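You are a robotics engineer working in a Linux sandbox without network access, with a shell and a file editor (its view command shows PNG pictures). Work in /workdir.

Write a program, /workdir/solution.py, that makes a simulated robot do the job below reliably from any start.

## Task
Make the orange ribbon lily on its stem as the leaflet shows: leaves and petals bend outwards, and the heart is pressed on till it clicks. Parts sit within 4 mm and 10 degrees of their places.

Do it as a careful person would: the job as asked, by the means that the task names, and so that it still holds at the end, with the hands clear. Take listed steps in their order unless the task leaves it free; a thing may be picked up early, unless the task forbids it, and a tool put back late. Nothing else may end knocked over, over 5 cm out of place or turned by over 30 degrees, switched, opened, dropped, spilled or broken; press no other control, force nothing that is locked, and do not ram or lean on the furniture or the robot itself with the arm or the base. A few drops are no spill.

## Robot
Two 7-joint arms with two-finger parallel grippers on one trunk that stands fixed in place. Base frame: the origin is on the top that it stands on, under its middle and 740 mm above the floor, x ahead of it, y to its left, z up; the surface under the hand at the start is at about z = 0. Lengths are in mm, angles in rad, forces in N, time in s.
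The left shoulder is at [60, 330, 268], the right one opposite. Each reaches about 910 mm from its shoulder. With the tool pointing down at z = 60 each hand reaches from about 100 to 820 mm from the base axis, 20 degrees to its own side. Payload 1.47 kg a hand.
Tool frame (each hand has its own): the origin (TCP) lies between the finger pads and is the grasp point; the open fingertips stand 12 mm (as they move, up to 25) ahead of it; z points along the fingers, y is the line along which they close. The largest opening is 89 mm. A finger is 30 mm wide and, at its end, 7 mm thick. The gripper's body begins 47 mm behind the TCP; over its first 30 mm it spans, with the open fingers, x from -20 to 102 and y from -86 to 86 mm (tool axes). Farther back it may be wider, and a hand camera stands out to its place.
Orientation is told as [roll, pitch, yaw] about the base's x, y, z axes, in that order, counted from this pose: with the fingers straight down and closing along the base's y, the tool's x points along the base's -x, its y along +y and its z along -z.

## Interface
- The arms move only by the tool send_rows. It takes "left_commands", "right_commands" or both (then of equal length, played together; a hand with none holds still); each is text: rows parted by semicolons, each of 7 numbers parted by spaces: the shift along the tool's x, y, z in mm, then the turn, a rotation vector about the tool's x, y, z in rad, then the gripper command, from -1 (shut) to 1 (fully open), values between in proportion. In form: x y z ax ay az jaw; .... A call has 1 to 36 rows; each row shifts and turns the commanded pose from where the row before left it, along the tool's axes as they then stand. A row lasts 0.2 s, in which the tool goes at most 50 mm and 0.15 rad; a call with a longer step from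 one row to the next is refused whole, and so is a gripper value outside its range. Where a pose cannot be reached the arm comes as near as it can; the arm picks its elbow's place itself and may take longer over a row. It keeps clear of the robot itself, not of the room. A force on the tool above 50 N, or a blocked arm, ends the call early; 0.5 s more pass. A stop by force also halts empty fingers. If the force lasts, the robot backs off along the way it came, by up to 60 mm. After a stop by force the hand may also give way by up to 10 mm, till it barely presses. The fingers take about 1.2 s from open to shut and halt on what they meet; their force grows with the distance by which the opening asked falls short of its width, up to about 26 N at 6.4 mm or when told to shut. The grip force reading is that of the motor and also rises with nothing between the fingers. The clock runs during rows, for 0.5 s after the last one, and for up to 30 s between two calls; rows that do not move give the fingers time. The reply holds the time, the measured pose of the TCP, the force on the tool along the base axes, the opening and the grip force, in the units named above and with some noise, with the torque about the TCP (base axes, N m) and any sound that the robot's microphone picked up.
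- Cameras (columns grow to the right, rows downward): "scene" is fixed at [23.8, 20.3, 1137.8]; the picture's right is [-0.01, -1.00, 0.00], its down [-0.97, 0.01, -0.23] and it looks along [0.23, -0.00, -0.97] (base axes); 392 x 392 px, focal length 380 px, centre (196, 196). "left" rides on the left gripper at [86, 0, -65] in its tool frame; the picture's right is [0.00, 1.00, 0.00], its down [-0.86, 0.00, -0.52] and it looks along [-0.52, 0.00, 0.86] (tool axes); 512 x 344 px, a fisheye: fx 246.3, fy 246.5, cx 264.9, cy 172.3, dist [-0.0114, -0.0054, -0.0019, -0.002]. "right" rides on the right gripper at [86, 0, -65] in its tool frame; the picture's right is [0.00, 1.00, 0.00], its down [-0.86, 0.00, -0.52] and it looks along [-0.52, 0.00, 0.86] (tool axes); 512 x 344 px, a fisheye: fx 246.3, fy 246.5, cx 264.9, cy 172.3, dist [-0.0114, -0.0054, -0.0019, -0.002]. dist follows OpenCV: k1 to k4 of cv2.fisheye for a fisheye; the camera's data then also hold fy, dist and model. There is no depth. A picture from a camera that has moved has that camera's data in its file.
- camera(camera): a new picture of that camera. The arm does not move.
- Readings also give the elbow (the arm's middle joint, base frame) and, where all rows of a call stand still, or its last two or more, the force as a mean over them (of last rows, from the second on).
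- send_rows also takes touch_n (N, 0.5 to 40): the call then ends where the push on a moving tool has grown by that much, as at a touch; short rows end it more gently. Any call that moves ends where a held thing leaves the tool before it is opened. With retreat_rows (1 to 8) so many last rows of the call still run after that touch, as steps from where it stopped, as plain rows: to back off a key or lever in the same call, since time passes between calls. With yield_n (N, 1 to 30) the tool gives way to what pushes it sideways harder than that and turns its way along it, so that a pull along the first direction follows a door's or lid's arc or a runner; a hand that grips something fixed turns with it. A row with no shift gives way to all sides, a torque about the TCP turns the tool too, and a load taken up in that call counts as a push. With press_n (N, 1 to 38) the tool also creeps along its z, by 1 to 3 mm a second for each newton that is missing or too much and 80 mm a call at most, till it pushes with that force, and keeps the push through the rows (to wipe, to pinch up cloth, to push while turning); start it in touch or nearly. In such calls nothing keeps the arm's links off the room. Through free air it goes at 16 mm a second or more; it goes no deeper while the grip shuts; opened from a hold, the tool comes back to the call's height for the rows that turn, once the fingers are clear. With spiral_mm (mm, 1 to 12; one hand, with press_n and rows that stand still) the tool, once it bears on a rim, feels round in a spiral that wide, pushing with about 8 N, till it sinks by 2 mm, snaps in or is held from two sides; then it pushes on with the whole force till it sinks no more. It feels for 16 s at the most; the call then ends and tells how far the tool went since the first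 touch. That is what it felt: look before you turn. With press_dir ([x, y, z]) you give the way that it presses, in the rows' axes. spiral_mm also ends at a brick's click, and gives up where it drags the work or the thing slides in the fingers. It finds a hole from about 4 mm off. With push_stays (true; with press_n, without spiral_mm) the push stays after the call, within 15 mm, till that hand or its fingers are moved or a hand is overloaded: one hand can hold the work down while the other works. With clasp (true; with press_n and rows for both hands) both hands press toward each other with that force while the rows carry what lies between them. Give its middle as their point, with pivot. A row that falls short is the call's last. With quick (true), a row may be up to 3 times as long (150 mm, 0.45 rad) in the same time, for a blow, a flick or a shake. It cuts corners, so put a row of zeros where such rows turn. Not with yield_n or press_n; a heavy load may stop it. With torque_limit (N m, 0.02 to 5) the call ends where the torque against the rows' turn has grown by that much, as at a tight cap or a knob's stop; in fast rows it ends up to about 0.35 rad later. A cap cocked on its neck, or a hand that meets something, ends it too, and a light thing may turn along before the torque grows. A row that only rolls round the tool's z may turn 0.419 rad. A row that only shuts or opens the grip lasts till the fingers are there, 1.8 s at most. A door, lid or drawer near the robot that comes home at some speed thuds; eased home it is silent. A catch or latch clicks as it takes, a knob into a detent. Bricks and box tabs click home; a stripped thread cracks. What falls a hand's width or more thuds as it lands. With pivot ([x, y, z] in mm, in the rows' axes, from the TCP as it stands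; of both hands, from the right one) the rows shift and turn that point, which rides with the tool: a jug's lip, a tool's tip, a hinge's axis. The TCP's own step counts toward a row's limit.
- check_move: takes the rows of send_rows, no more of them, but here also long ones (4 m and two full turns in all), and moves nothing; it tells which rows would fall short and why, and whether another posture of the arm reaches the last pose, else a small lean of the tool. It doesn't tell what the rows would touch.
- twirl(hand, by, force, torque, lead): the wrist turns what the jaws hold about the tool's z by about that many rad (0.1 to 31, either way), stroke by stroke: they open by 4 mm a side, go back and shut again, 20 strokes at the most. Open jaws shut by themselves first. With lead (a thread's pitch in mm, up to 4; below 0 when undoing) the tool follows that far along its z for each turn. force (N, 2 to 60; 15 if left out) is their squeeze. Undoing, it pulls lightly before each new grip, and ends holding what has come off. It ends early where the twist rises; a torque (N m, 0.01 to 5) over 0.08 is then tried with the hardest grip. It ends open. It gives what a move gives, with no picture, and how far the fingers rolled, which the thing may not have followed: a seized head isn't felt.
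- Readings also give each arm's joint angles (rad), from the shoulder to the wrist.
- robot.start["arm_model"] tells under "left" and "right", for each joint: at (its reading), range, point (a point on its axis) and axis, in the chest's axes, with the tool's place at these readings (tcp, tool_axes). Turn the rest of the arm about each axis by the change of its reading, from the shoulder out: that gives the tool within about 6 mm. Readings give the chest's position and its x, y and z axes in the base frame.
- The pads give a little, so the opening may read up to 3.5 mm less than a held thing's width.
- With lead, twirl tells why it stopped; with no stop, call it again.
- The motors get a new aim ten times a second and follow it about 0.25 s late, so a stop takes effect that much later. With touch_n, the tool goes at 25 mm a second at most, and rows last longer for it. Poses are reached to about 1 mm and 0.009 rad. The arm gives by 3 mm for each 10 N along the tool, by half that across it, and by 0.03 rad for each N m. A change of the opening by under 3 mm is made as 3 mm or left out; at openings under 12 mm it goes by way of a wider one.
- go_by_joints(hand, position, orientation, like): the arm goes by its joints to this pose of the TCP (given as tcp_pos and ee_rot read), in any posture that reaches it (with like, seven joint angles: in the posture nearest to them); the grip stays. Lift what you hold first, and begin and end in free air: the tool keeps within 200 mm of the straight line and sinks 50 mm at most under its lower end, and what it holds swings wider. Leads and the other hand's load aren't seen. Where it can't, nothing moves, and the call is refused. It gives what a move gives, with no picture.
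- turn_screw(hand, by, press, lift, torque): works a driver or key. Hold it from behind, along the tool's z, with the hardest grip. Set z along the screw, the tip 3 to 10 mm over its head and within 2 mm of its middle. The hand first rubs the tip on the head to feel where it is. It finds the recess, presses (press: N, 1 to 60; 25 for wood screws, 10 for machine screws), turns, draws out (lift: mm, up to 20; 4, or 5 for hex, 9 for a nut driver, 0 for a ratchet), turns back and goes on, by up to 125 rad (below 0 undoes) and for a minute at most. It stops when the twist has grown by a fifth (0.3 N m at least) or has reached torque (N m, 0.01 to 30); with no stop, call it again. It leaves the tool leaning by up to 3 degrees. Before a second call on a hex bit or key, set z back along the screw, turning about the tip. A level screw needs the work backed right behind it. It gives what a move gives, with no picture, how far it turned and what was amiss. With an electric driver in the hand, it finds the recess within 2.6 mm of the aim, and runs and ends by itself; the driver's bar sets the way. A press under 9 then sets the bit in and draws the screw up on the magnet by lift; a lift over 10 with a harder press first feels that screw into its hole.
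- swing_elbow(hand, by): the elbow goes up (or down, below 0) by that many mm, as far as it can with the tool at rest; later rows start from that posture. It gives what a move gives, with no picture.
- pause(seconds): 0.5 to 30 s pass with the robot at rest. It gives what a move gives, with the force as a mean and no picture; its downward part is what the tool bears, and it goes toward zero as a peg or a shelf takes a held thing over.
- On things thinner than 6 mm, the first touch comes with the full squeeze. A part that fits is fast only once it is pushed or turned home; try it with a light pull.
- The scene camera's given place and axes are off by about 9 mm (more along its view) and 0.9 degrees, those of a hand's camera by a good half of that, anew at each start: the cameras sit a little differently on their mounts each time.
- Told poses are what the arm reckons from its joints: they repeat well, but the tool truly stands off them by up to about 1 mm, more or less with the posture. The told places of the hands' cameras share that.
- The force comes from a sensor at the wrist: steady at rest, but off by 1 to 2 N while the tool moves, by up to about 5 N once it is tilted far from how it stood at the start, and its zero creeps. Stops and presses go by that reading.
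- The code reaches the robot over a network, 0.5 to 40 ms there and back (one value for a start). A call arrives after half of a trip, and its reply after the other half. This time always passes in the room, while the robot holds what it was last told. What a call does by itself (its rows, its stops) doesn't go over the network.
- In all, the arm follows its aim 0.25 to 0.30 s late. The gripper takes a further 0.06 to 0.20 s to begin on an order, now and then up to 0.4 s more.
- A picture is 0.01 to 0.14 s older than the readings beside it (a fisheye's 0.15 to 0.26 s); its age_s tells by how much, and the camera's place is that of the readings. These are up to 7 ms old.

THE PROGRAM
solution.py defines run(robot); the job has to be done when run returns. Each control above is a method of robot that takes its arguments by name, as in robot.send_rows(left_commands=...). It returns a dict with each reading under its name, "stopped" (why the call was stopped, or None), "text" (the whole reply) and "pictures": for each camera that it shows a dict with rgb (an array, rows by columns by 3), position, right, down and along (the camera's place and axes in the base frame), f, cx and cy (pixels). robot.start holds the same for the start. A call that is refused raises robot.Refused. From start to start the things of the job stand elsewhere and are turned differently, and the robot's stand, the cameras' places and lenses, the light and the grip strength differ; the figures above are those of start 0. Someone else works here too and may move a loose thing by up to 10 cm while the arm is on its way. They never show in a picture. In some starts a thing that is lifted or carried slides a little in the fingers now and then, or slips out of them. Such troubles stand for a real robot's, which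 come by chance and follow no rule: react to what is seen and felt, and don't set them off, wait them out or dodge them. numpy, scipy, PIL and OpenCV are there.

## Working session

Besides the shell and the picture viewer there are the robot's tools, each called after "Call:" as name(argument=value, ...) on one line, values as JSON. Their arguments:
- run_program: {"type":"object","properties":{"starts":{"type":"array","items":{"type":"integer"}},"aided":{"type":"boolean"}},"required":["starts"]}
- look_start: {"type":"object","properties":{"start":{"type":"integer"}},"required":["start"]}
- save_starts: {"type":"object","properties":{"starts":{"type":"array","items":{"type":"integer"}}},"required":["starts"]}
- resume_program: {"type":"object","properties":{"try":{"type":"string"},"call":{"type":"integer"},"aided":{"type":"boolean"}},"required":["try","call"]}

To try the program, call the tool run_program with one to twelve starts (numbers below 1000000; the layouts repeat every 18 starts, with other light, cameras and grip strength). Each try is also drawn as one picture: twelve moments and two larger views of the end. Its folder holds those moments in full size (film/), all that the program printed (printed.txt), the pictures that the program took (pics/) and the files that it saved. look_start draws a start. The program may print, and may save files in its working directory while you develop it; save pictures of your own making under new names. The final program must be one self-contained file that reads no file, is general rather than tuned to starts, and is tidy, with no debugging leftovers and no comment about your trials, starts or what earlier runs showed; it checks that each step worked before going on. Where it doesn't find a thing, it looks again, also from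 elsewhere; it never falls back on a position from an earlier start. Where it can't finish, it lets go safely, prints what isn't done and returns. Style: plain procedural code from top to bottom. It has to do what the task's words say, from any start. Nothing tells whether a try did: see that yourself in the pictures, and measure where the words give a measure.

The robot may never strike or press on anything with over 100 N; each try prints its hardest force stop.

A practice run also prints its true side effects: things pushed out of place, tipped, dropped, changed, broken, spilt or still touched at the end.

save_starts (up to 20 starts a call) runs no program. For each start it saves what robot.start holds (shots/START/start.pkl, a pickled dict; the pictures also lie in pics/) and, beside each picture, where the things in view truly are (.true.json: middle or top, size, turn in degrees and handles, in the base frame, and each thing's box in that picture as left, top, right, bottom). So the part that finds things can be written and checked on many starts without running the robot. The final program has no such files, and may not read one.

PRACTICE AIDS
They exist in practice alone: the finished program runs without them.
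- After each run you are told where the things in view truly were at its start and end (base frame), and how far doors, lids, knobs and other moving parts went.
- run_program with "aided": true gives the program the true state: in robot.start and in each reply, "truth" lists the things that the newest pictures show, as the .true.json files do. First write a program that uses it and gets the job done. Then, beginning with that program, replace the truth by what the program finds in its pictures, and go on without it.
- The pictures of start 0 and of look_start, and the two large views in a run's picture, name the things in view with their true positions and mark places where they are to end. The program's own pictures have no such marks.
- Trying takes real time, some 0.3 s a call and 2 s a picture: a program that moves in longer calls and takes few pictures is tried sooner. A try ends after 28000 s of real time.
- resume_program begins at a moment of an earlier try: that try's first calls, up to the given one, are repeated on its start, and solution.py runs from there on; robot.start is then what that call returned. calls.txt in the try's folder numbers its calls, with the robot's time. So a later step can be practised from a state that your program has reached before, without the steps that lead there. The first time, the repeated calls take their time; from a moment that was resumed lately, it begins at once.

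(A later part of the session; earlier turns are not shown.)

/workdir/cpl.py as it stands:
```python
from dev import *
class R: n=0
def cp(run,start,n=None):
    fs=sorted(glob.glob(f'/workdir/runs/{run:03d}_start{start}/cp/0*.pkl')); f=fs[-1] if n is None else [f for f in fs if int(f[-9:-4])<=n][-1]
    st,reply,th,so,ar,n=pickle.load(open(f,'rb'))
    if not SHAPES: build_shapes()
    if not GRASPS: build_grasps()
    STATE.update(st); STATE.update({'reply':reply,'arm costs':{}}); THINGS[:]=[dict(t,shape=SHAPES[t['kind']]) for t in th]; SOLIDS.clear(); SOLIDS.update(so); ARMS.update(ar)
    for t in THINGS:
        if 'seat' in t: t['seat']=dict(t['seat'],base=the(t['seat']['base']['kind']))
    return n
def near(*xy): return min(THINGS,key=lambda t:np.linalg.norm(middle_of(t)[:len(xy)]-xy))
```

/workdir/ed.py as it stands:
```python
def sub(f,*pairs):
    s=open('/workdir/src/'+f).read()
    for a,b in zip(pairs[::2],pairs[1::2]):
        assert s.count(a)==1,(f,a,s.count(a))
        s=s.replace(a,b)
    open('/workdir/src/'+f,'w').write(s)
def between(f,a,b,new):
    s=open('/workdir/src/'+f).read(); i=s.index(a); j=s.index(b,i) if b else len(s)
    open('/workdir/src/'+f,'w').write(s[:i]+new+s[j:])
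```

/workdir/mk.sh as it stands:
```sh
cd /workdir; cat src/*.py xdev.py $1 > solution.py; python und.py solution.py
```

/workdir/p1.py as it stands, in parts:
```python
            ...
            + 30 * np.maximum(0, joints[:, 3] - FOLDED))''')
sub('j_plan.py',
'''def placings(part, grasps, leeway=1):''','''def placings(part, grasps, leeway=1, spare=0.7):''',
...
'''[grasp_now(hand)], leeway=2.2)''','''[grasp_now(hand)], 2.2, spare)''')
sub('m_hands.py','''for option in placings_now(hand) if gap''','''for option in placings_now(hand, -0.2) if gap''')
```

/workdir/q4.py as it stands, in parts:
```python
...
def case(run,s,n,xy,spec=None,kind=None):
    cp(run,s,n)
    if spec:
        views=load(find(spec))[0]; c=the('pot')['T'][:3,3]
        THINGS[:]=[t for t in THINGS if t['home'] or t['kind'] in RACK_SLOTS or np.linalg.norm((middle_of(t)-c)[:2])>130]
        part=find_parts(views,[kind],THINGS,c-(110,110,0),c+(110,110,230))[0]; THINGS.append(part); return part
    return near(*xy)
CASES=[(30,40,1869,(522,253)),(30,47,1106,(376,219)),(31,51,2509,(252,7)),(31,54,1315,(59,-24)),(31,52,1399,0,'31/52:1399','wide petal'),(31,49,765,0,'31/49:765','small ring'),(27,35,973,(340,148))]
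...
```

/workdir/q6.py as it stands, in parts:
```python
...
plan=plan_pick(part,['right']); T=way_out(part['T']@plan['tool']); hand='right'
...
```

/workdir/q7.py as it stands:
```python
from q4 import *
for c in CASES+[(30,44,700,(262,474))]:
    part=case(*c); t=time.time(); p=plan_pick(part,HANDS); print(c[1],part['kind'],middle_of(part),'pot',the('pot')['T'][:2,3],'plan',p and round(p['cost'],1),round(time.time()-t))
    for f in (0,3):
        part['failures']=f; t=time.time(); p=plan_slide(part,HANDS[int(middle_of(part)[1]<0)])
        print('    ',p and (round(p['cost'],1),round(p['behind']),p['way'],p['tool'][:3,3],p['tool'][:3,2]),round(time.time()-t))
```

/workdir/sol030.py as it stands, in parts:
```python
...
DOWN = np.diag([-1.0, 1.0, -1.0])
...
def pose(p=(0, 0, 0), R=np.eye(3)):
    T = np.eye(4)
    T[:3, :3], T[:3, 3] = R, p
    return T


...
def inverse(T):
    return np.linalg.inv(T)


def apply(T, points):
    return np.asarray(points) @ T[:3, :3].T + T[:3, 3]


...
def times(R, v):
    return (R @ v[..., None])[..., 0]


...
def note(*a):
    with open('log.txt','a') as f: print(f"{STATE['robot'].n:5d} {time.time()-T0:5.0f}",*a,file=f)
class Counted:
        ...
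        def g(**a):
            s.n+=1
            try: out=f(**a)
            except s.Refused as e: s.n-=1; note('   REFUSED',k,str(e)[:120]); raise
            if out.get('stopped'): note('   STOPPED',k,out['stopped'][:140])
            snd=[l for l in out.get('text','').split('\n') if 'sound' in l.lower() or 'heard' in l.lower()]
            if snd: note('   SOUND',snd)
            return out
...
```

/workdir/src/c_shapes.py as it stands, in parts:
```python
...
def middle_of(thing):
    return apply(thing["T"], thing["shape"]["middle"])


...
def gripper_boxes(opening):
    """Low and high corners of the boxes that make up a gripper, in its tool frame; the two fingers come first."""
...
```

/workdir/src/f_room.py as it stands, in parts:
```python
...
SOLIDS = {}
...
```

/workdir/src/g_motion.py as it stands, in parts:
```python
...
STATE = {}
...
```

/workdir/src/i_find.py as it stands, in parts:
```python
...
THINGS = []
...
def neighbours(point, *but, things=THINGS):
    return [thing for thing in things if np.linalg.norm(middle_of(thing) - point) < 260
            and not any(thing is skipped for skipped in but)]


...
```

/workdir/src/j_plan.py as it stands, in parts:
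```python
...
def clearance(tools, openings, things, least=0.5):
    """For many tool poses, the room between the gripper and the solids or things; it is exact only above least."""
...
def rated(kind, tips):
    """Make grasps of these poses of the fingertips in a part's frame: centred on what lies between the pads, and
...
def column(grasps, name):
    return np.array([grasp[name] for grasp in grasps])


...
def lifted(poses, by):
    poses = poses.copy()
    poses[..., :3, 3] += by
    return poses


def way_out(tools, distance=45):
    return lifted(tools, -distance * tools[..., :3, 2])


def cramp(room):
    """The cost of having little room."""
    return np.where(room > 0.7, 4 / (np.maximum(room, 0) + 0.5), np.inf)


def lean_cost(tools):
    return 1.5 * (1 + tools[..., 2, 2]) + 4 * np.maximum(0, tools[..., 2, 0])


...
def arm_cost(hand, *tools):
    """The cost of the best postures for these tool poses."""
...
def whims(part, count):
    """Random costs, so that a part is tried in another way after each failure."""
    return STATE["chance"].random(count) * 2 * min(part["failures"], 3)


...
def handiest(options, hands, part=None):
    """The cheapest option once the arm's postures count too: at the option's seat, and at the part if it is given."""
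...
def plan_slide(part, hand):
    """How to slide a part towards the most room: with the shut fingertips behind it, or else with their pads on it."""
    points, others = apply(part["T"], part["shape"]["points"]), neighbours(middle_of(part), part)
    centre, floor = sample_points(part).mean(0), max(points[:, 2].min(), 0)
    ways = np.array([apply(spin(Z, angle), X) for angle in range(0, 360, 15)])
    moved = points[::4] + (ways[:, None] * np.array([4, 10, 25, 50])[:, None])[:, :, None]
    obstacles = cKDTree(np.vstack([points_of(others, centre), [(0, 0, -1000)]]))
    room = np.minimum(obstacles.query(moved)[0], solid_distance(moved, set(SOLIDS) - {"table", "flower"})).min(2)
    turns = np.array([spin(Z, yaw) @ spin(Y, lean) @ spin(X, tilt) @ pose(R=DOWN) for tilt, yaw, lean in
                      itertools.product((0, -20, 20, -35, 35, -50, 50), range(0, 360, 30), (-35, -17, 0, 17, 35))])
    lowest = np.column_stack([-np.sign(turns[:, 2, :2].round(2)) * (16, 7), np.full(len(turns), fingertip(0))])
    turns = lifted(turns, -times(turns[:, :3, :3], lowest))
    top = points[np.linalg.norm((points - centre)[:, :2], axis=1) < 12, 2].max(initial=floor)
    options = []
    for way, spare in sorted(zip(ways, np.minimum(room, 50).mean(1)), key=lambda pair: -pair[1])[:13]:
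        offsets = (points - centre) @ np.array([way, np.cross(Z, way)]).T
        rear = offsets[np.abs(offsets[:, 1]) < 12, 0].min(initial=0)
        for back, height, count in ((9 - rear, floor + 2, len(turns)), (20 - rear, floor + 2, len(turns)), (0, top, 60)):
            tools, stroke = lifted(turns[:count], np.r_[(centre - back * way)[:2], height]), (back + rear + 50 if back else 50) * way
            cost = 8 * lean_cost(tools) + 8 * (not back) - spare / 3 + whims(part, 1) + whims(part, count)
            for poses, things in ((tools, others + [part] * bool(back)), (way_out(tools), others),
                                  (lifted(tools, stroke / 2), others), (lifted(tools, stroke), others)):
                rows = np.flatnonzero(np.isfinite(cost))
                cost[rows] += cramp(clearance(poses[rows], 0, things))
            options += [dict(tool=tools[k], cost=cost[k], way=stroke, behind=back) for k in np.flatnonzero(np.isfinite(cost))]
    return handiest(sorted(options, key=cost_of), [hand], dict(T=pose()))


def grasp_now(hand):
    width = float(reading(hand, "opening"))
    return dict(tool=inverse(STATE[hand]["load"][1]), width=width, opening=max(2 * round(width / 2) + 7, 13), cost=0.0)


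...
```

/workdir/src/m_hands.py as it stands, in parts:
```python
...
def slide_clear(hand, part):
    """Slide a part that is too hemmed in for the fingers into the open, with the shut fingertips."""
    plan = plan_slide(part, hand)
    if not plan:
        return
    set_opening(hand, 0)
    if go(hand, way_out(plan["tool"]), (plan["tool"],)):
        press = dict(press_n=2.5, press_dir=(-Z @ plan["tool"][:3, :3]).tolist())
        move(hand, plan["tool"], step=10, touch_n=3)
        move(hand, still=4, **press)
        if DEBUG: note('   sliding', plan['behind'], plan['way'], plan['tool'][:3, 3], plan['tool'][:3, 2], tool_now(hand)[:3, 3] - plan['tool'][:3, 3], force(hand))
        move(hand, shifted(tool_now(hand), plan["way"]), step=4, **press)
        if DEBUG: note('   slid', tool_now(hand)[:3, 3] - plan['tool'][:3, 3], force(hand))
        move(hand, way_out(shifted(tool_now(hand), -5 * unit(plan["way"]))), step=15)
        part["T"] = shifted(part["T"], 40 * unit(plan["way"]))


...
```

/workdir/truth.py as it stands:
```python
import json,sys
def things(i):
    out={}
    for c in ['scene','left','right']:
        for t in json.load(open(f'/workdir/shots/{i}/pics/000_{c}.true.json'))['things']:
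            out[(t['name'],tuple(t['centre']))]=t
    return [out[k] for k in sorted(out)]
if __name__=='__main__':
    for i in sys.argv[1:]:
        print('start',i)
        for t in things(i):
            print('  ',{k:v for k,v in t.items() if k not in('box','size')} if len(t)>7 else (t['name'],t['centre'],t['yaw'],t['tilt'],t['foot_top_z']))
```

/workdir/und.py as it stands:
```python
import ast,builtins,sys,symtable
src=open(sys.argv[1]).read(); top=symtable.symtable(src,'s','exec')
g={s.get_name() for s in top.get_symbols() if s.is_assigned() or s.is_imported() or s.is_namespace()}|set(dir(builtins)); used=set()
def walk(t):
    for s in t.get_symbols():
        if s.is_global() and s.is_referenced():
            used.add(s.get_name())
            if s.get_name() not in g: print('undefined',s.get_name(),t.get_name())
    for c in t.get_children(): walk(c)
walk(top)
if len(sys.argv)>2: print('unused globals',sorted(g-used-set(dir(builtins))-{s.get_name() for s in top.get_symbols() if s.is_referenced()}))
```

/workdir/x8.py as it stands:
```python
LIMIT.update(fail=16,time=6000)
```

```bash
cd /workdir && cat src/f_room.py && cat > q11.py <<'E'
from q4 import *
part=case(*CASES[0]); print(part['kind'],middle_of(part),part['T'])
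P=apply(part['T'],part['shape']['points']); print(P.min(0),P.max(0))
for k,v in SOLIDS.items(): print(k,v if k!='flower' else '')
for t in THINGS: print(t['kind'],middle_of(t),t['home'])
E
OMP_NUM_THREADS=1 python q11.py
```

```text
# ---------------------------------------------------------------- room to move

SOLIDS = {}
FOLDED = 2.86  # With the elbow bent farther than this the forearm comes near the shoulder.
FIXED = ("stand", "pole", "camera", "left flange", "left foot", "right flange", "right foot")


def box_distance(points, low, high):
    """Distance from a box, negative inside it."""
    beyond = np.maximum(np.subtract(low, points), np.subtract(points, high))
    return np.linalg.norm(np.maximum(beyond, 0), axis=-1) + np.minimum(beyond.max(-1), 0)


def solid_distance(points, names=None):
    """Distance from the nearest solid. Solids are boxes, or upright cylinders round a box where they have a radius."""
    nearest = np.full(points.shape[:-1], np.inf)
    for name in SOLIDS if names is None else names:
        T, low, high, radius = SOLIDS[name]
        local = apply(inverse(T), points)
        if radius:
            flat = box_distance(local[..., :2], low[:2], high[:2])
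            local, low, high = np.stack([flat, local[..., 2]], -1), (-1000, low[2]), (radius, high[2])
        nearest = np.minimum(nearest, box_distance(local, low, high))
    return nearest


def set_up_room(start):
    """What is there before anything has been seen: the top, the robot's mounts, and a layer not yet looked into."""
    SOLIDS.clear()
    SOLIDS["table"] = pose(), (-2000, -2000, -100), (2000, 2000, 0), 0
    SOLIDS["stand"] = pose(), (-100, 0, 0), (0, 0, 110), 60
    SOLIDS["pole"] = pose(), (-150, -35, 0), (15, 35, 1200), 0
    SOLIDS["camera"] = pose(start["pictures"]["scene"]["position"]), (-90, -90, -40), (90, 90, 100), 0
    for hand in HANDS:
        foot = pose(ARMS[hand]["point"][1] * (1, 1, 0))
        SOLIDS[f"{hand} flange"] = foot, (0, 0, 0), (0, 0, 14), 65
        SOLIDS[f"{hand} foot"] = foot, (0, 0, 0), (0, 0, 150), 48
    SOLIDS["unknown"] = pose(), (170, -2000, 0), (2000, 2000, 200), 0


def ball_gaps(centres, radii, others, other_radii):
    """For each posture, the least gap between two sets of balls."""
    squares = (np.sum(centres ** 2, -1)[..., None] + np.sum(others ** 2, -1)[:, None]
               - 2 * centres @ others.transpose(0, 2, 1))
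    return (np.sqrt(np.maximum(squares, 0)) - radii[:, None] - other_radii).min((1, 2))


def arm_room(hand, joints, last=None, alone=False, obstacles=None):
    """For many postures, the room of the arm's balls up to a last one: to the solids, the other arm (taken as parked
    if this one is to work alone) and a tree of obstacle points, and to the arm itself."""
    centres, radii = arm_balls(hand, joints)
    others, other_radii = arm_balls(other(hand), (STATE[other(hand)]["resting"] if alone else joints_now(other(hand)))[None])
    moving = slice(TRUNK - 2, last)
    distance = solid_distance(centres[:, moving], [name for name in SOLIDS if hand not in name and name != "flower"])
    if obstacles is not None:
        distance = np.minimum(distance, obstacles.query(centres[:, moving], distance_upper_bound=130)[0])
    elif "flower" in SOLIDS:
        links = slice(WRIST + 1 - moving.start)
        distance[:, links] = np.minimum(distance[:, links], solid_distance(centres[:, moving][:, links], ["flower"]))
    mutual = ball_gaps(centres[:, moving], radii[moving], others, other_radii + 12)
    own = ball_gaps(centres[:, WRIST:], radii[WRIST:], centres[:, :TRUNK], radii[:TRUNK])
    return np.minimum((distance - radii[moving]).min(1), mutual), own


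def joint_slack(hand, joints):
    limits = ARMS[hand]["range"]
    return np.minimum(joints - limits[:, 0], limits[:, 1] - joints).min(1)


def resting_pose(hand):
    return pose((360, 600 * side(hand), 380), turn(Z * 0.7 * side(hand)) @ DOWN)


def resting_posture(hand):
    """The posture of a parked arm, with its elbow high and out of the other arm's way."""
    joints = postures(hand, resting_pose(hand))
    elbows = arm_balls(hand, joints)[0][:, ELBOW - 1]
    return joints[np.argmax(elbows @ (0, 0.3 * side(hand), 1) + 300 * np.minimum(joint_slack(hand, joints), 0.4))]


def good_postures(hand, T, alone=False):
    """The postures for a tool pose that keep the arm clear, with their costs, the best first."""
    joints = postures(hand, T)
    if not len(joints):
        return joints, np.zeros(0)
    slack, (room, own) = joint_slack(hand, joints), arm_room(hand, joints, GRIPPER, alone)
    centres = arm_balls(hand, joints)[0]
    across = np.maximum(0, 80 - side(hand) * centres[:, TRUNK:GRIPPER, 1]).mean(1)
    cost = (2 - centres[:, ELBOW - 1, 2] / 300 + across / 40 + 10 * np.maximum(0, 0.35 - slack)
            + np.maximum(0, 50 - own) / 15 + np.maximum(0, 40 - room) / 10 + 0.2 * np.abs(joints[:, 2])
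            + 0.5 * np.maximum(0, abs(joints[:, 4]) - 1.5) + 0.3 * np.maximum(0, np.abs(joints[:, 0]) - 1.8)
            + 4 * np.maximum(0, 0.75 - joints[:, 3]) + 5 * np.maximum(0, -0.85 - joints[:, 1])
            + 8 * np.maximum(0, joints[:, 3] - FOLDED + 0.2) + 25 * np.maximum(0, joints[:, 3] - FOLDED))
    order = [k for k in np.argsort(cost) if room[k] > 8 and own[k] > -5 and slack[k] > 0.08]
    return joints[order], cost[order]
upright petal [522.54 253.46  17.53] [[ -0.83  -0.48  -0.27 540.51]
 [ -0.14   0.66  -0.74 280.1 ]
 [  0.54  -0.58  -0.61  32.92]
 [  0.     0.     0.     1.  ]]
[502.97 226.17   0.3 ] [542.95 282.24  35.31]
table (array([[1., 0., 0., 0.],
       [0., 1., 0., 0.],
       [0., 0., 1., 0.],
       [0., 0., 0., 1.]]), (-2000, -2000, -100), (2000, 2000, 0), 0)
stand (array([[1., 0., 0., 0.],
       [0., 1., 0., 0.],
       [0., 0., 1., 0.],
       [0., 0., 0., 1.]]), (-100, 0, 0), (0, 0, 110), 60)
pole (array([[1., 0., 0., 0.],
       [0., 1., 0., 0.],
       [0., 0., 1., 0.],
       [0., 0., 0., 1.]]), (-150, -35, 0), (15, 35, 1200), 0)
camera (array([[   1. ,    0. ,    0. ,    0.5],
       [   0. ,    1. ,    0. ,  335.8],
       [   0. ,    0. ,    1. , 1136.8],
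       [   0. ,    0. ,    0. ,    1. ]]), (-90, -90, -40), (90, 90, 100), 0)
left flange (array([[  1. ,   0. ,   0. ,  59.9],
       [  0. ,   1. ,   0. , 330. ],
       [  0. ,   0. ,   1. ,   0. ],
       [  0. ,   0. ,   0. ,   1. ]]), (0, 0, 0), (0, 0, 14), 65)
left foot (array([[  1. ,   0. ,   0. ,  59.9],
       [  0. ,   1. ,   0. , 330. ],
       [  0. ,   0. ,   1. ,   0. ],
       [  0. ,   0. ,   0. ,   1. ]]), (0, 0, 0), (0, 0, 150), 48)
right flange (array([[   1. ,    0. ,    0. ,   59.9],
       [   0. ,    1. ,    0. , -330. ],
       [   0. ,    0. ,    1. ,    0. ],
       [   0. ,    0. ,    0. ,    1. ]]), (0, 0, 0), (0, 0, 14), 65)
right foot (array([[   1. ,    0. ,    0. ,   59.9],
       [   0. ,    1. ,    0. , -330. ],
       [   0. ,    0. ,    1. ,    0. ],
       [   0. ,    0. ,    0. ,    1. ]]), (0, 0, 0), (0, 0, 150), 48)
leaflet (array([[  0.5 ,  -0.02,  -0.87, 585.1 ],
       [  0.01,   1.  ,  -0.02, 239.81],
       [  0.87,   0.  ,   0.5 , 101.02],
       [  0.  ,   0.  ,   0.  ,   1.  ]]), (-300, np.float64(-186.0849542960378), -250), (np.float64(185.3674122336903), np.float64(206.5476728209045), 3), 0)
wall (array([[1., 0., 0., 0.],
       [0., 1., 0., 0.],
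       [0., 0., 1., 0.],
       [0., 0., 0., 1.]]), (np.float64(717.899611130755), -2000, -100), (2000, 2000, 2000), 0)
flower 
mixed rack (array([[  1.  ,  -0.  ,  -0.  , 355.34],
       [  0.  ,   1.  ,  -0.  , -48.96],
       [  0.  ,   0.  ,   1.  ,   0.  ],
       [  0.  ,   0.  ,   0.  ,   1.  ]]), array([-128., -115.,  -14.]), array([128., 115.,  14.]), 0)
wide rack (array([[  1.  ,   0.  ,  -0.  , 355.24],
       [ -0.  ,   1.  ,  -0.  , 489.91],
       [  0.  ,   0.  ,   1.  ,   0.  ],
       [  0.  ,   0.  ,   0.  ,   1.  ]]), array([-128., -115.,  -14.]), array([128., 115.,  14.]), 0)
clutter 94 (array([[1., 0., 0., 0.],
       [0., 1., 0., 0.],
       [0., 0., 1., 0.],
       [0., 0., 0., 1.]]), array([ 156.55, -556.83,  -55.  ]), array([ 323.16, -409.47,  114.75]), 0)
clutter 73 (array([[1., 0., 0., 0.],
       [0., 1., 0., 0.],
       [0., 0., 1., 0.],
       [0., 0., 0., 1.]]), array([  34.04, -614.79,  -55.  ]), array([ 176.32, -382.54,   68.53]), 0)
clutter 52 (array([[1., 0., 0., 0.],
       [0., 1., 0., 0.],
       [0., 0., 1., 0.],
       [0., 0., 0., 1.]]), array([ 367.83, -798.05,  -55.  ]), array([ 560.16, -539.63,  205.8 ]), 0)
clutter 5 (array([[1., 0., 0., 0.],
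       [0., 1., 0., 0.],
       [0., 0., 1., 0.],
       [0., 0., 0., 1.]]), array([ 433.42, -893.14,  -55.  ]), array([ 558.72, -771.71,  203.38]), 0)
pot [334.85 201.05  84.8 ] True
wide petal [369.89 229.32 163.15] True
wide petal [342.48 155.92 162.95] True
upright petal [344.58 180.27 184.78] True
wide petal [293.01 217.46 163.41] True
wide petal [327.13 244.15 162.85] True
wide petal [300.58 171.06 163.41] True
wide petal [376.84 185.5  163.14] True
upright petal [325.7  221.11 184.73] True
small ring [334.99 200.67 154.09] True
large ring [335.15 200.81 141.19] True
short leaf [324.93 174.31  95.75] True
long leaf [285.89 218.92  79.85] True
short leaf [344.67 228.01  95.88] True
long leaf [383.49 183.02  79.06] True
upright petal [314.58 191.05 184.69] True
wide rack [355.24 489.91   9.15] False
mixed rack [355.34 -48.96   7.28] False
heart [ 84.24 137.46   9.55] False
upright petal [522.54 253.46  17.53] False
```

```bash
cd /workdir && cat > q11.py <<'E'
from q4 import *
import dev
part=case(*CASES[0])
others=neighbours(middle_of(part),part)
ch=STATE['chance']; n=60000
points=apply(part['T'],part['shape']['points'])
yaw,lean,tilt,aside,depth=ch.uniform((0,-70,-45,-13,1),(360,70,45,13,10),(n,5)).T
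tips=np.tile(np.eye(4),(n,1,1)); tips[:,:3,:3]=Rotation.from_euler('ZYX',np.column_stack([yaw,lean,tilt]),degrees=True).as_matrix()@DOWN
tips=lifted(tips,ch.choice(points,n)+times(tips[:,:3,:3],np.column_stack([aside,0*aside,depth])))
t=time.time(); g=rated(part['kind'],inverse(part['T'])@tips); print(len(g),time.time()-t)
tools=part['T']@column(g,'tool'); r=clearance(tools,column(g,'opening'),others,-20)
for k in np.argsort(-r)[:12]: print(round(r[k],1),round(g[k]['cost'],1),round(g[k]['width'],1),tools[k,:3,3],tools[k,:3,2],tools[k,:3,1],tools[k,:3,0],round(float(arm_cost('left',tools[k])),1))
print(gripper_boxes(20))
E
OMP_NUM_THREADS=1 python q11.py
```

```text
28499 7.738457679748535
0.9 8.5 28.9 [510.87 251.25  32.98] [-0.01 -0.23 -0.97] [-0.14  0.96 -0.23] [-0.99 -0.13  0.04] 1.2
0.0 6.5 8.2 [504.81 219.34  29.2 ] [ 0.48  0.66 -0.58] [ 0.76 -0.64 -0.12] [0.45 0.38 0.81] 2.3
0.0 7.8 41.6 [514.17 260.25  36.03] [ 0.89 -0.01 -0.45] [ 0.05 -0.99  0.11] [0.45 0.13 0.88] inf
-1.3 5.9 42.6 [509.16 245.03  28.91] [ 0.3   0.08 -0.95] [0.04 1.   0.09] [-0.95  0.06 -0.29] 0.9
-1.4 3.3 10.4 [522.71 281.05  49.84] [ 0.88 -0.02 -0.48] [ 0.17 -0.91  0.37] [0.44 0.41 0.8 ] 7.2
-1.7 6.0 30.0 [503.89 243.75  24.7 ] [ 0.93  0.07 -0.37] [ 0.1  -0.99  0.07] [0.36 0.1  0.93] inf
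-1.7 8.1 38.6 [507.92 245.07  27.73] [ 0.28  0.03 -0.96] [-0.04  1.    0.02] [-0.96 -0.03 -0.28] 0.9
-1.8 5.6 24.5 [502.5  239.82  24.79] [ 0.89  0.15 -0.44] [ 0.2  -0.98  0.07] [0.42 0.14 0.9 ] inf
-1.9 6.5 63.0 [516.42 254.05  33.51] [ 0.88 -0.11 -0.45] [-0.25 -0.93 -0.26] [ 0.39 -0.34  0.85] inf
-1.9 4.2 31.0 [505.13 242.96  24.16] [ 0.86  0.05 -0.51] [ 0.06 -1.    0.  ] [0.51 0.03 0.86] inf
-2.1 4.6 30.3 [507.97 243.13  25.74] [ 0.88  0.15 -0.45] [ 0.17 -0.99  0.  ] [0.44 0.08 0.89] inf
-2.1 4.0 15.3 [501.1  225.64  25.11] [ 0.7   0.59 -0.39] [ 0.67 -0.73  0.11] [0.22 0.34 0.91] inf
[[[ -16.     10.    -13.01]
  [  16.     17.     24.99]]

 [[ -16.    -17.    -13.01]
  [  16.    -10.     24.99]]

 [[  -8.     10.    -25.01]
  [   8.     23.     13.99]]

 [[  -8.    -23.    -25.01]
  [   8.    -10.     13.99]]

 [[ -14.     10.    -50.01]
  [  14.     34.    -11.01]]

 [[ -14.    -34.    -50.01]
  [  14.    -10.    -11.01]]

 [[  -8.      0.    -70.  ]
  [   8.     57.    -27.01]]

 [[  -8.    -57.    -70.  ]
  [   8.      0.    -27.01]]

 [[ -22.    -53.    -80.  ]
  [  29.     53.    -46.  ]]

 [[ -38.    -53.   -150.  ]
  [  38.     53.    -70.  ]]

 [[ -59.    -16.   -117.  ]
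  [   0.     16.    -79.  ]]

 [[  70.    -17.    -97.  ]
  [ 112.     17.    -56.  ]]

 [[   0.    -12.   -150.  ]
  [ 100.     12.    -85.  ]]

 [[ -42.    -56.   -280.  ]
  [  42.     42.   -150.  ]]]
```

```bash
cd /workdir && python - <<'E'
from ed import *
between('j_plan.py','    top = points[np.linalg.norm((points - centre)','def grasp_now','''    spots = [centre, (centre + 3 * points[np.argmin(points[:, 2])]) / 4]
    options = []
    for spot, k in itertools.product(spots, np.argsort(-np.minimum(room, 50).mean(1))[:13]):
        way, base = ways[k], np.linalg.norm(spot - centre) / 5 - np.minimum(room[k], 50).mean() / 3
        offsets = (points - spot) @ np.array([way, np.cross(Z, way)]).T
        rear = offsets[np.abs(offsets[:, 1]) < 12, 0].min(initial=0)
        top = points[np.linalg.norm(offsets, axis=1) < 12, 2].max(initial=floor)
        for back, height, count in ((9 - rear, floor + 2, len(turns)), (20 - rear, floor + 2, len(turns)), (0, top, 60)):
            tools, stroke = lifted(turns[:count], np.r_[(spot - back * way)[:2], height]), (back + rear + 50 if back else 50) * way
            cost = base + 8 * lean_cost(tools) + 8 * (not back) + whims(part, 1) + whims(part, count)
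            for poses, things in ((tools, others + [part] * bool(back)), (way_out(tools), others),
                                  (lifted(tools, stroke / 2), others), (lifted(tools, stroke), others)):
                rows = np.flatnonzero(np.isfinite(cost))
                cost[rows] += cramp(clearance(poses[rows], 0, things))
            options += [dict(tool=tools[row], cost=cost[row], way=stroke) for row in np.flatnonzero(np.isfinite(cost))]
    return handiest(sorted(options, key=cost_of), [hand], dict(T=pose()))


''')
sub('m_hands.py',"note('   sliding', plan['behind'], plan['way']","note('   sliding', plan['way']")
E
sed -i "s/,round(p\['behind'\])//" q7.py; cat dev.py | head -20; OMP_NUM_THREADS=1 python q7.py
```

```text
import glob,pickle,time,os,sys
for f in sorted(glob.glob('/workdir/src/*.py')): exec(compile(open(f).read(),f,'exec'))
np.set_printoptions(precision=2,suppress=True,linewidth=170)
from truth import things as truth
class Fake:
    def camera(s,camera): return {'pictures':{camera:s.pic}}
def logdir(i): return f'/workdir/runs/{"007" if i==0 else "008" if i<10 else "009"}_start{i}'
def survey_views(i):
    r=Fake(); r.start=pickle.load(open(f'/workdir/shots/{i}/start.pkl','rb')); begin(r); build_shapes(); V=[]
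    for tag,h,p,rd in pickle.load(open(logdir(i)+'/log.pkl','rb'))[0]:
        if tag=='survey': r.pic=p; STATE['reply']=rd; V.append(look(h))
    return V
def calibrated(i):
    V=survey_views(i); f=f'/workdir/cache/cal{i}.pkl'
    if not os.path.exists(f):
        spots=calibrate(V)
        for h in HANDS: find_fingers(h,[v for v in V if v['hand']==h])
        pickle.dump((spots,[v['told'] for v in V],{h:STATE[h] for h in HANDS}),open(f,'wb'))
    spots,told,st=pickle.load(open(f,"rb")); [STATE[h].update(st[h]) for h in HANDS]
    for v,t in zip(V,told): v['told']=t; settle(v)
40 upright petal [522.54 253.46  17.53] pot [334.73 201.  ] plan None 3
     (np.float64(9.6), array([-50.,   0.,   0.]), array([518.71, 238.95,  43.39]), array([ 0.15, -0.25, -0.96])) 8
     (np.float64(12.9), array([-50.,   0.,   0.]), array([514.2 , 246.76,  44.56]), array([ 0.29, -0.5 , -0.82])) 8
47 wide petal [376.74 218.98  16.75] pot [315.98 150.88] plan None 4
     (np.float64(2.1), array([-49.5,  49.5,   0. ]), array([395.74, 186.98,  30.18]), array([-0.25, -0.15, -0.96])) 22
     (np.float64(4.0), array([-41.72,  41.72,   0.  ]), array([387.14, 200.58,  31.07]), array([-0.27, -0.34, -0.9 ])) 22
51 upright petal [251.89   5.66   3.4 ] pot [316.93  61.42] plan 21.8 4
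     (np.float64(-1.9), array([ 18.12, -67.61,   0.  ]), array([237.49,  37.31,  27.49]), array([ 0.3 ,  0.17, -0.94])) 28
     (np.float64(-0.8), array([ 18.12, -67.61,   0.  ]), array([237.49,  37.31,  27.49]), array([ 0.3 ,  0.17, -0.94])) 29
54 large ring [ 59.05 -24.17  23.09] pot [291.72  77.4 ] plan 18.0 16
     None 16
     None 16
52 wide petal [297.33  65.12  55.65] pot [329.42  62.06] plan 20.9 4
     (np.float64(10.6), array([ 18.12, -67.61,   0.  ]), array([263.02, 121.47,  66.09]), array([ 0.57,  0.55, -0.61])) 28
     (np.float64(13.5), array([-15.27,  56.99,   0.  ]), array([300.79,   6.75,  67.72]), array([ 0.7 ,  0.48, -0.53])) 26
49 small ring [ 299.22 -116.46   45.64] pot [324.21 -82.81] plan 36.9 15
     (np.float64(11.6), array([-35.  ,  60.62,   0.  ]), array([ 312.48, -158.03,   69.71]), array([ 0.12,  0.73, -0.67])) 28
     (np.float64(13.1), array([ 35.  , -60.62,   0.  ]), array([278.03, -98.36,  69.71]), array([ 0.12,  0.73, -0.67])) 28
35 wide petal [333.95 158.08   2.01] pot [343.76  51.87] plan 25.5 6
     (np.float64(5.2), array([70.,  0.,  0.]), array([275.85, 162.39,  27.49]), array([ 0.  , -0.34, -0.94])) 17
     (np.float64(6.2), array([70.,  0.,  0.]), array([275.85, 152.46,  30.18]), array([-0.  , -0.29, -0.96])) 17
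44 wide petal [227.37 494.18   2.  ] pot [322.14 122.53] plan 3.0 5
     (np.float64(-5.2), array([15.27, 56.99,  0.  ]), array([212.83, 461.95,  30.18]), array([-0.29,  0.  , -0.96])) 16
     (np.float64(-3.4), array([-60.62,  35.  ,   0.  ]), array([263.73, 475.29,  26.56]), array([ 0.,  0., -1.])) 16
```

```bash
cd /workdir && sh mk.sh x8.py && python -c "import ast;ast.parse(open('solution.py').read())" && df -h /workdir | tail -1
```

```text
/dev/vda        252G   14G   69G  17% /
```

Call:
run_program(starts=[56,57,58,60,61,62,63])

```text
start 56: the program ran to its end; ended at 2599 s after 1687 calls; force stops 0; side effects: none; picture: runs/032_start56/film.png
truly, at the start (base frame, mm): flower pot middle [341.0, 96.0, 86.0], turned -89.0 degrees; long satin leaf middle [182.0, -164.0, 2.0], turned -29.0 degrees; long satin leaf middle [400.0, -102.0, 41.0], turned 3.0 degrees; short satin leaf middle [392.0, -161.0, 25.0], turned 3.0 degrees; short satin leaf middle [388.0, -335.0, 3.0], turned 22.0 degrees; large petal ring middle [339.0, 542.0, 7.0], turned 48.0 degrees; wide satin petal middle [465.0, 343.0, 8.0], turned 156.0 degrees; wide satin petal middle [347.0, 390.0, 30.0], turned 0.0 degrees; wide satin petal middle [453.0, 188.0, 1.0], turned -99.0 degrees; wide satin petal middle [118.0, 477.0, 1.0], turned -148.0 degrees; wide satin petal middle [226.0, 217.0, 1.0], turned 141.0 degrees; wide satin petal middle [596.0, 354.0, 1.0], turned -18.0 degrees; small petal ring middle [232.0, 382.0, 21.0], turned -84.0 degrees; upright satin petal middle [464.0, -172.0, 9.0], turned 165.0 degrees; upright satin petal middle [295.0, -107.0, 38.0], turned 3.0 degrees; upright satin petal middle [298.0, -165.0, 38.0], turned 3.0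 degrees
truly, at the end (base frame, mm): flower pot middle [341.0, 96.0, 86.0], turned -89.0 degrees; long satin leaf middle [342.0, 44.0, 80.0], turned -89.0 degrees; long satin leaf middle [340.0, 149.0, 80.0], turned 91.0 degrees; short satin leaf middle [312.0, 96.0, 96.0], turned -179.0 degrees; short satin leaf middle [370.0, 97.0, 96.0], turned 1.0 degrees; large petal ring middle [341.0, 96.0, 142.0], turned -26.0 degrees; wide satin petal middle [343.0, 51.0, 163.0], turned -86.0 degrees; wide satin petal middle [338.0, 142.0, 163.0], turned 94.0 degrees; wide satin petal middle [303.0, 71.0, 163.0], turned -146.0 degrees; wide satin petal middle [300.0, 117.0, 163.0], turned 154.0 degrees; wide satin petal middle [379.0, 122.0, 163.0], turned 34.0 degrees; wide satin petal middle [382.0, 76.0, 163.0], turned -26.0 degrees; small petal ring middle [341.0, 96.0, 155.0], turned 94.0 degrees; upright satin petal middle [324.0, 112.0, 185.0], turned 139.0 degrees; upright satin petal middle [357.0, 113.0, 185.0], turned 49.0 degrees; upright satin petal middle [358.0, 81.0, 185.0], turned -41.0 degrees
The lily is finished.
refused 13 of 444 home 17 rounds 19 calls 1674 real 2428

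start 57: the program ran to its end; ended at 5091 s after 2956 calls; force stops 0; side effects: none; picture: runs/032_start57/film.png
truly, at the start (base frame, mm): flower pot middle [376.0, 28.0, 86.0], turned -93.0 degrees; long satin leaf middle [280.0, -390.0, 2.0], turned 19.0 degrees; long satin leaf middle [427.0, -171.0, 41.0], turned 0.0 degrees; short satin leaf middle [417.0, -229.0, 25.0], turned 0.0 degrees; short satin leaf middle [487.0, -16.0, 3.0], turned 97.0 degrees; large petal ring middle [424.0, 488.0, 14.0], turned 133.0 degrees; wide satin petal middle [262.0, 464.0, 8.0], turned -88.0 degrees; wide satin petal middle [307.0, 367.0, 29.0], turned -8.0 degrees; wide satin petal middle [278.0, 175.0, 1.0], turned 8.0 degrees; wide satin petal middle [462.0, 380.0, 8.0], turned 162.0 degrees; wide satin petal middle [408.0, 266.0, 9.0], turned 170.0 degrees; wide satin petal middle [232.0, 5.0, 1.0], turned 152.0 degrees; small petal ring middle [285.0, 271.0, 21.0], turned 166.0 degrees; upright satin petal middle [191.0, -268.0, 8.0], turned -22.0 degrees; upright satin petal middle [323.0, -171.0, 38.0], turned 0.0 degrees; upright satin petal middle [323.0, -229.0, 38.0], turned 0.0 degrees
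truly, at the end (base frame, mm): flower pot middle [376.0, 28.0, 86.0], turned -93.0 degrees; long satin leaf middle [378.0, 80.0, 80.0], turned 87.0 degrees; long satin leaf middle [373.0, -24.0, 80.0], turned -93.0 degrees; short satin leaf middle [347.0, 30.0, 96.0], turned 177.0 degrees; short satin leaf middle [405.0, 27.0, 96.0], turned -3.0 degrees; large petal ring middle [376.0, 28.0, 142.0], turned 87.0 degrees; wide satin petal middle [335.0, 8.0, 163.0], turned -153.0 degrees; wide satin petal middle [416.0, 48.0, 163.0], turned 27.0 degrees; wide satin petal middle [378.0, 74.0, 163.0], turned 87.0 degrees; wide satin petal middle [338.0, 53.0, 163.0], turned 147.0 degrees; wide satin petal middle [373.0, -17.0, 163.0], turned -93.0 degrees; wide satin petal middle [413.0, 2.0, 163.0], turned -33.0 degrees; small petal ring middle [376.0, 28.0, 155.0], turned -91.0 degrees; upright satin petal middle [392.0, 44.0, 185.0], turned 44.0 degrees; upright satin petal middle [358.0, 13.0, 185.0], turned -136.0 degrees; upright satin petal middle [369.0, 30.0, 191.0], turned -69.0 degrees
enough
refused 15 of 922 home 15 rounds 31 calls 2941 real 4046

start 58: the program ran to its end; ended at 2936 s after 1816 calls; force stops 0; side effects: none; picture: runs/032_start58/film.png
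truly, at the start (base frame, mm): flower pot middle [335.0, 201.0, 86.0], turned 160.0 degrees; long satin leaf middle [154.0, -222.0, 2.0], turned -140.0 degrees; long satin leaf middle [427.0, -21.0, 41.0], turned 0.0 degrees; short satin leaf middle [417.0, -79.0, 25.0], turned 0.0 degrees; short satin leaf middle [505.0, -74.0, 3.0], turned -44.0 degrees; large petal ring middle [343.0, 627.0, 13.0], turned -73.0 degrees; wide satin petal middle [354.0, 713.0, 1.0], turned -170.0 degrees; wide satin petal middle [348.0, 490.0, 29.0], turned 0.0 degrees; wide satin petal middle [106.0, 626.0, 1.0], turned 78.0 degrees; wide satin petal middle [237.0, 408.0, 9.0], turned -25.0 degrees; wide satin petal middle [481.0, 556.0, 8.0], turned -125.0 degrees; wide satin petal middle [439.0, 316.0, 1.0], turned -151.0 degrees; small petal ring middle [215.0, 348.0, 7.0], turned -171.0 degrees; upright satin petal middle [498.0, -42.0, 9.0], turned 178.0 degrees; upright satin petal middle [323.0, -21.0, 38.0], turned 0.0 degrees; upright satin petal middle [323.0, -79.0, 38.0], turned 0.0 degrees
truly, at the end (base frame, mm): flower pot middle [335.0, 201.0, 86.0], turned 160.0 degrees; long satin leaf middle [384.0, 183.0, 80.0], turned -20.0 degrees; long satin leaf middle [286.0, 219.0, 80.0], turned 160.0 degrees; short satin leaf middle [325.0, 173.0, 96.0], turned -110.0 degrees; short satin leaf middle [345.0, 228.0, 96.0], turned 70.0 degrees; large petal ring middle [335.0, 201.0, 142.0], turned -21.0 degrees; wide satin petal middle [371.0, 229.0, 163.0], turned 39.0 degrees; wide satin petal middle [328.0, 246.0, 163.0], turned 99.0 degrees; wide satin petal middle [292.0, 217.0, 163.0], turned 159.0 degrees; wide satin petal middle [342.0, 156.0, 163.0],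 turned -81.0 degrees; wide satin petal middle [377.0, 184.0, 163.0], turned -21.0 degrees; wide satin petal middle [299.0, 172.0, 163.0], turned -141.0 degrees; small petal ring middle [335.0, 201.0, 155.0], turned 69.0 degrees; upright satin petal middle [314.0, 191.0, 185.0], turned -156.0 degrees; upright satin petal middle [356.0, 209.0, 185.0], turned 24.0 degrees; upright satin petal middle [344.0, 180.0, 185.0], turned -66.0 degrees
The lily is finished.
refused 38 of 532 home 17 rounds 21 calls 1778 real 2718

start 60: the program ran to its end; ended at 3074 s after 1847 calls; force stops 0; side effects: none; picture: runs/032_start60/film.png
truly, at the start (base frame, mm): flower pot middle [335.0, -131.0, 86.0], turned -70.0 degrees; long satin leaf middle [493.0, -388.0, 2.0], turned 138.0 degrees; long satin leaf middle [427.0, -321.0, 41.0], turned 0.0 degrees; short satin leaf middle [417.0, -379.0, 25.0], turned 0.0 degrees; short satin leaf middle [253.0, -495.0, 3.0], turned 39.0 degrees; large petal ring middle [212.0, 182.0, 15.0], turned 137.0 degrees; wide satin petal middle [474.0, 360.0, 1.0], turned 85.0 degrees; wide satin petal middle [347.0, 190.0, 29.0], turned 0.0 degrees; wide satin petal middle [171.0, 273.0, 1.0], turned 16.0 degrees; wide satin petal middle [479.0, 193.0, 8.0], turned 116.0 degrees; wide satin petal middle [302.0, 20.0, 1.0], turned -36.0 degrees; wide satin petal middle [609.0, 200.0, 1.0], turned 3.0 degrees; small petal ring middle [153.0, 26.0, 7.0], turned 79.0 degrees; upright satin petal middle [473.0, -167.0, 2.0], turned 111.0 degrees; upright satin petal middle [323.0, -321.0, 38.0], turned 0.0 degrees; upright satin petal middle [323.0, -379.0, 38.0], turned 0.0 degrees
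truly, at the end (base frame, mm): flower pot middle [335.0, -131.0, 86.0], turned -70.0 degrees; long satin leaf middle [317.0, -82.0, 80.0], turned 110.0 degrees; long satin leaf middle [354.0, -179.0, 80.0], turned -70.0 degrees; short satin leaf middle [308.0, -141.0, 96.0], turned -160.0 degrees; short satin leaf middle [363.0, -120.0, 96.0], turned 20.0 degrees; large petal ring middle [335.0, -131.0, 142.0], turned -69.0 degrees; wide satin petal middle [306.0, -166.0, 163.0], turned -129.0 degrees; wide satin petal middle [319.0, -88.0, 163.0], turned 111.0 degrees; wide satin petal middle [352.0, -173.0, 163.0], turned -69.0 degrees; wide satin petal middle [365.0, -96.0, 163.0], turned 51.0 degrees; wide satin petal middle [290.0, -124.0, 163.0], turned 171.0 degrees; wide satin petal middle [381.0, -137.0, 163.0], turned -9.0 degrees; small petal ring middle [335.0, -130.0, 155.0], turned 20.0 degrees; upright satin petal middle [325.0, -151.0, 185.0], turned -115.0 degrees; upright satin petal middle [356.0, -140.0, 185.0], turned -25.0 degrees; upright satin petal middle [314.0, -121.0, 185.0], turned 155.0 degrees
truly, parts that move: door lever turns from 0 (shut) to 40 (open) degrees: -0 at the start, -0 to -0 on the way, -0 at the end
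The lily is finished.
refused 32 of 551 home 17 rounds 19 calls 1815 real 2834

start 61: the program ran to its end; ended at 3423 s after 2078 calls; force stops 1, the hardest at 50 N; side effects: none; picture: runs/032_start61/film.png
truly, at the start (base frame, mm): flower pot middle [369.0, 116.0, 86.0], turned -91.0 degrees; long satin leaf middle [191.0, -107.0, 2.0], turned 123.0 degrees; long satin leaf middle [421.0, -123.0, 41.0], turned 1.0 degrees; short satin leaf middle [411.0, -181.0, 25.0], turned 1.0 degrees; short satin leaf middle [420.0, -301.0, 1.0], turned -53.0 degrees; large petal ring middle [348.0, 305.0, 21.0], turned -53.0 degrees; wide satin petal middle [462.0, 511.0, 8.0], turned -26.0 degrees; wide satin petal middle [363.0, 398.0, 30.0], turned 1.0 degrees; wide satin petal middle [170.0, 240.0, 1.0], turned 72.0 degrees; wide satin petal middle [382.0, 234.0, 1.0], turned 139.0 degrees; wide satin petal middle [318.0, 514.0, 8.0], turned -149.0 degrees; wide satin petal middle [184.0, 462.0, 1.0], turned 137.0 degrees; small petal ring middle [246.0, 248.0, 7.0], turned -27.0 degrees; upright satin petal middle [158.0, -253.0, 2.0], turned 103.0 degrees; upright satin petal middle [316.0, -124.0, 38.0], turned 1.0 degrees; upright satin petal middle [317.0, -182.0, 38.0], turned 1.0 degrees
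truly, at the end (base frame, mm): flower pot middle [369.0, 116.0, 86.0], turned -91.0 degrees; long satin leaf middle [371.0, 168.0, 80.0], turned 89.0 degrees; long satin leaf middle [368.0, 64.0, 80.0], turned -91.0 degrees; short satin leaf middle [398.0, 115.0, 96.0], turned -1.0 degrees; short satin leaf middle [340.0, 116.0, 96.0], turned 179.0 degrees; large petal ring middle [369.0, 116.0, 142.0], turned -31.0 degrees; wide satin petal middle [408.0, 92.0, 163.0], turned -31.0 degrees; wide satin petal middle [330.0, 139.0, 163.0], turned 149.0 degrees; wide satin petal middle [409.0, 138.0, 163.0], turned 29.0 degrees; wide satin petal middle [329.0, 94.0, 163.0], turned -151.0 degrees; wide satin petal middle [370.0, 161.0, 163.0], turned 89.0 degrees; wide satin petal middle [368.0, 70.0, 163.0], turned -91.0 degrees; small petal ring middle [369.0, 116.0, 155.0], turned -91.0 degrees; upright satin petal middle [386.0, 131.0, 185.0], turned 44.0 degrees; upright satin petal middle [353.0, 132.0, 185.0], turned 134.0 degrees; upright satin petal middle [385.0, 100.0, 185.0], turned -46.0 degrees
The lily is finished.
refused 22 of 624 home 17 rounds 23 calls 2056 real 3032

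start 62: the program ran to its end; ended at 2949 s after 1800 calls; force stops 0; side effects: none; picture: runs/032_start62/film.png
truly, at the start (base frame, mm): flower pot middle [322.0, 122.0, 86.0], turned 87.0 degrees; long satin leaf middle [250.0, 12.0, 2.0], turned -67.0 degrees; long satin leaf middle [409.0, -154.0, 41.0], turned -1.0 degrees; short satin leaf middle [397.0, -212.0, 25.0], turned -1.0 degrees; short satin leaf middle [426.0, -391.0, 3.0], turned 89.0 degrees; large petal ring middle [472.0, 147.0, 7.0], turned 4.0 degrees; wide satin petal middle [227.0, 495.0, 1.0], turned 111.0 degrees; wide satin petal middle [331.0, 326.0, 30.0], turned -2.0 degrees; wide satin petal middle [193.0, 348.0, 1.0], turned 102.0 degrees; wide satin petal middle [505.0, 447.0, 3.0], turned 81.0 degrees; wide satin petal middle [391.0, -1.0, 1.0], turned -116.0 degrees; wide satin petal middle [321.0, 553.0, 1.0], turned 67.0 degrees; small petal ring middle [222.0, 195.0, 14.0], turned -3.0 degrees; upright satin petal middle [498.0, -40.0, 2.0], turned 41.0 degrees; upright satin petal middle [304.0, -152.0, 38.0], turned -1.0 degrees; upright satin petal middle [303.0, -210.0, 38.0], turned -1.0 degrees
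truly, at the end (base frame, mm): flower pot middle [322.0, 122.0, 86.0], turned 87.0 degrees; long satin leaf middle [320.0, 70.0, 80.0], turned -93.0 degrees; long satin leaf middle [325.0, 174.0, 80.0], turned 87.0 degrees; short satin leaf middle [352.0, 121.0, 96.0], turned -3.0 degrees; short satin leaf middle [293.0, 123.0, 96.0], turned 177.0 degrees; large petal ring middle [322.0, 122.0, 142.0], turned 149.0 degrees; wide satin petal middle [283.0, 146.0, 163.0], turned 149.0 degrees; wide satin petal middle [361.0, 98.0, 163.0], turned -31.0 degrees; wide satin petal middle [321.0, 76.0, 163.0], turned -91.0 degrees; wide satin petal middle [282.0, 100.0, 163.0], turned -151.0 degrees; wide satin petal middle [323.0, 167.0, 163.0], turned 89.0 degrees; wide satin petal middle [362.0, 144.0, 163.0], turned 29.0 degrees; small petal ring middle [322.0, 122.0, 155.0], turned -91.0 degrees; upright satin petal middle [307.0, 138.0, 185.0], turned 134.0 degrees; upright satin petal middle [338.0, 105.0, 185.0], turned -46.0 degrees; upright satin petal middle [339.0, 138.0, 185.0], turned 44.0 degrees
The lily is finished.
refused 21 of 508 home 17 rounds 19 calls 1779 real 2658

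start 63: the program ran to its end; ended at 2640 s after 1648 calls; force stops 0; side effects: none; picture: runs/032_start63/film.png
truly, at the start (base frame, mm): flower pot middle [350.0, 77.0, 86.0], turned 32.0 degrees; long satin leaf middle [509.0, -203.0, 2.0], turned 111.0 degrees; long satin leaf middle [427.0, -121.0, 41.0], turned 0.0 degrees; short satin leaf middle [417.0, -179.0, 25.0], turned 0.0 degrees; short satin leaf middle [177.0, -173.0, 3.0], turned -3.0 degrees; large petal ring middle [467.0, 527.0, 13.0], turned -59.0 degrees; wide satin petal middle [390.0, 560.0, 1.0], turned -12.0 degrees; wide satin petal middle [348.0, 390.0, 29.0], turned 0.0 degrees; wide satin petal middle [469.0, 247.0, 1.0], turned 40.0 degrees; wide satin petal middle [184.0, 541.0, 1.0], turned 146.0 degrees; wide satin petal middle [497.0, 439.0, 3.0], turned 119.0 degrees; wide satin petal middle [433.0, 315.0, 29.0], turned 0.0 degrees; small petal ring middle [195.0, 307.0, 7.0], turned -96.0 degrees; upright satin petal middle [354.0, 203.0, 2.0], turned 137.0 degrees; upright satin petal middle [323.0, -121.0, 38.0], turned 0.0 degrees; upright satin petal middle [323.0, -179.0, 38.0], turned 0.0 degrees
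truly, at the end (base frame, mm): flower pot middle [350.0, 77.0, 86.0], turned 32.0 degrees; long satin leaf middle [306.0, 49.0, 80.0], turned -148.0 degrees; long satin leaf middle [395.0, 104.0, 80.0], turned 32.0 degrees; short satin leaf middle [335.0, 102.0, 96.0], turned 122.0 degrees; short satin leaf middle [366.0, 52.0, 96.0], turned -58.0 degrees; large petal ring middle [350.0, 77.0, 142.0], turned -149.0 degrees; wide satin petal middle [351.0, 31.0, 163.0], turned -89.0 degrees; wide satin petal middle [350.0, 122.0, 163.0], turned 91.0 degrees; wide satin petal middle [389.0, 100.0, 163.0], turned 31.0 degrees; wide satin petal middle [311.0, 99.0, 163.0], turned 151.0 degrees; wide satin petal middle [311.0, 53.0, 163.0], turned -149.0 degrees; wide satin petal middle [390.0, 55.0, 163.0], turned -29.0 degrees; small petal ring middle [351.0, 77.0, 155.0], turned 31.0 degrees; upright satin petal middle [345.0, 55.0, 185.0], turned -104.0 degrees; upright satin petal middle [328.0, 82.0, 185.0], turned 166.0 degrees; upright satin petal middle [373.0, 71.0, 185.0], turned -14.0 degrees
The lily is finished.
refused 14 of 421 home 17 rounds 19 calls 1634 real 2405
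```

```bash
cd /workdir && cp solution.py sol032.py && python sm.py 32 57 61 | cut -c1-1500 | fold -w 250
```

```text
== 57 clean 13 | 613 wp gone:flower0.0 f .84 | 1275 up^ f .61 .74 | 1368 up^ STOP(left) thud SLIP | 1400 up refit0.32 | 1419 STOCK .77 .86 .79 .86 .76 .85 .81 .72 .78 .81 .68 .82 .7 .23 | 1525 STOCK .84 .75 .76 .82 .71 .84 .82 .74 .65 .81 .71 .82 .66
 .16 | 1635 STOCK .8 .81 .8 .83 .74 .86 .77 .72 .77 .81 .69 .82 .68 .21 | 1742 STOCK .82 .77 .79 .82 .76 .85 .78 .74 .76 .81 .66 .82 .7 .2 | 1852 STOCK .86 .77 .76 .79 .69 .84 .77 .75 .68 .81 .72 .83 .65 .21 | 1959 STOCK .8 .85 .79 .87 .82 .87 .76 .7
 .79 .82 .71 .83 .64 .27 | 2070 STOCK .82 .78 .76 .8 .71 .82 .79 .73 .69 .85 .7 .81 .65 .18 | 2177 STOCK .86 .78 .78 .81 .71 .84 .77 .76 .68 .82 .7 .82 .68 .19 | 2286 STOCK .84 .78 .78 .79 .71 .84 .79 .75 .7 .83 .7 .83 .65 .19 | 2394 STOCK .83 .78 .7
8 .81 .72 .84 .78 .74 .69 .84 .69 .83 .68 .18 | 2503 STOCK .82 .8 .78 .82 .77 .84 .77 .75 .75 .81 .69 .83 .65 .2 | 2613 STOCK .86 .77 .78 .81 .71 .83 .79 .75 .69 .84 .72 .83 .65 .2 | 2724 STOCK .84 .8 .8 .82 .75 .85 .77 .75 .77 .8 .67 .82 .68 .21 | 2
833 STOCK .83 .76 .77 .76 .71 .82 .78 .74 .69 .83 .71 .83 .69 .2
== 61 clean 12 | 259 sl noroom HO f .66 | 587 sr STOP( the force on the tool pa) f f f .46 .68 | 712 wp noway:reach_for f .89 | 864 wp STOP(left) refit0.31 meas0.19/0.62 refit0.33 meas0.13/0.59 noway:<genexpr> noway:<genexpr> noway:<genexpr> refit0.3
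6 laid | 977 wp STOP(left) thud SLIP | 1021 wp STOP(left) SLIP | 1715 up^ f .68 .7 | 1880 h HO f .64 .73 snap .7 .75 .76 .72 .67 .68 .85 .82 .86 .82 .9 .71 .81 .64
```

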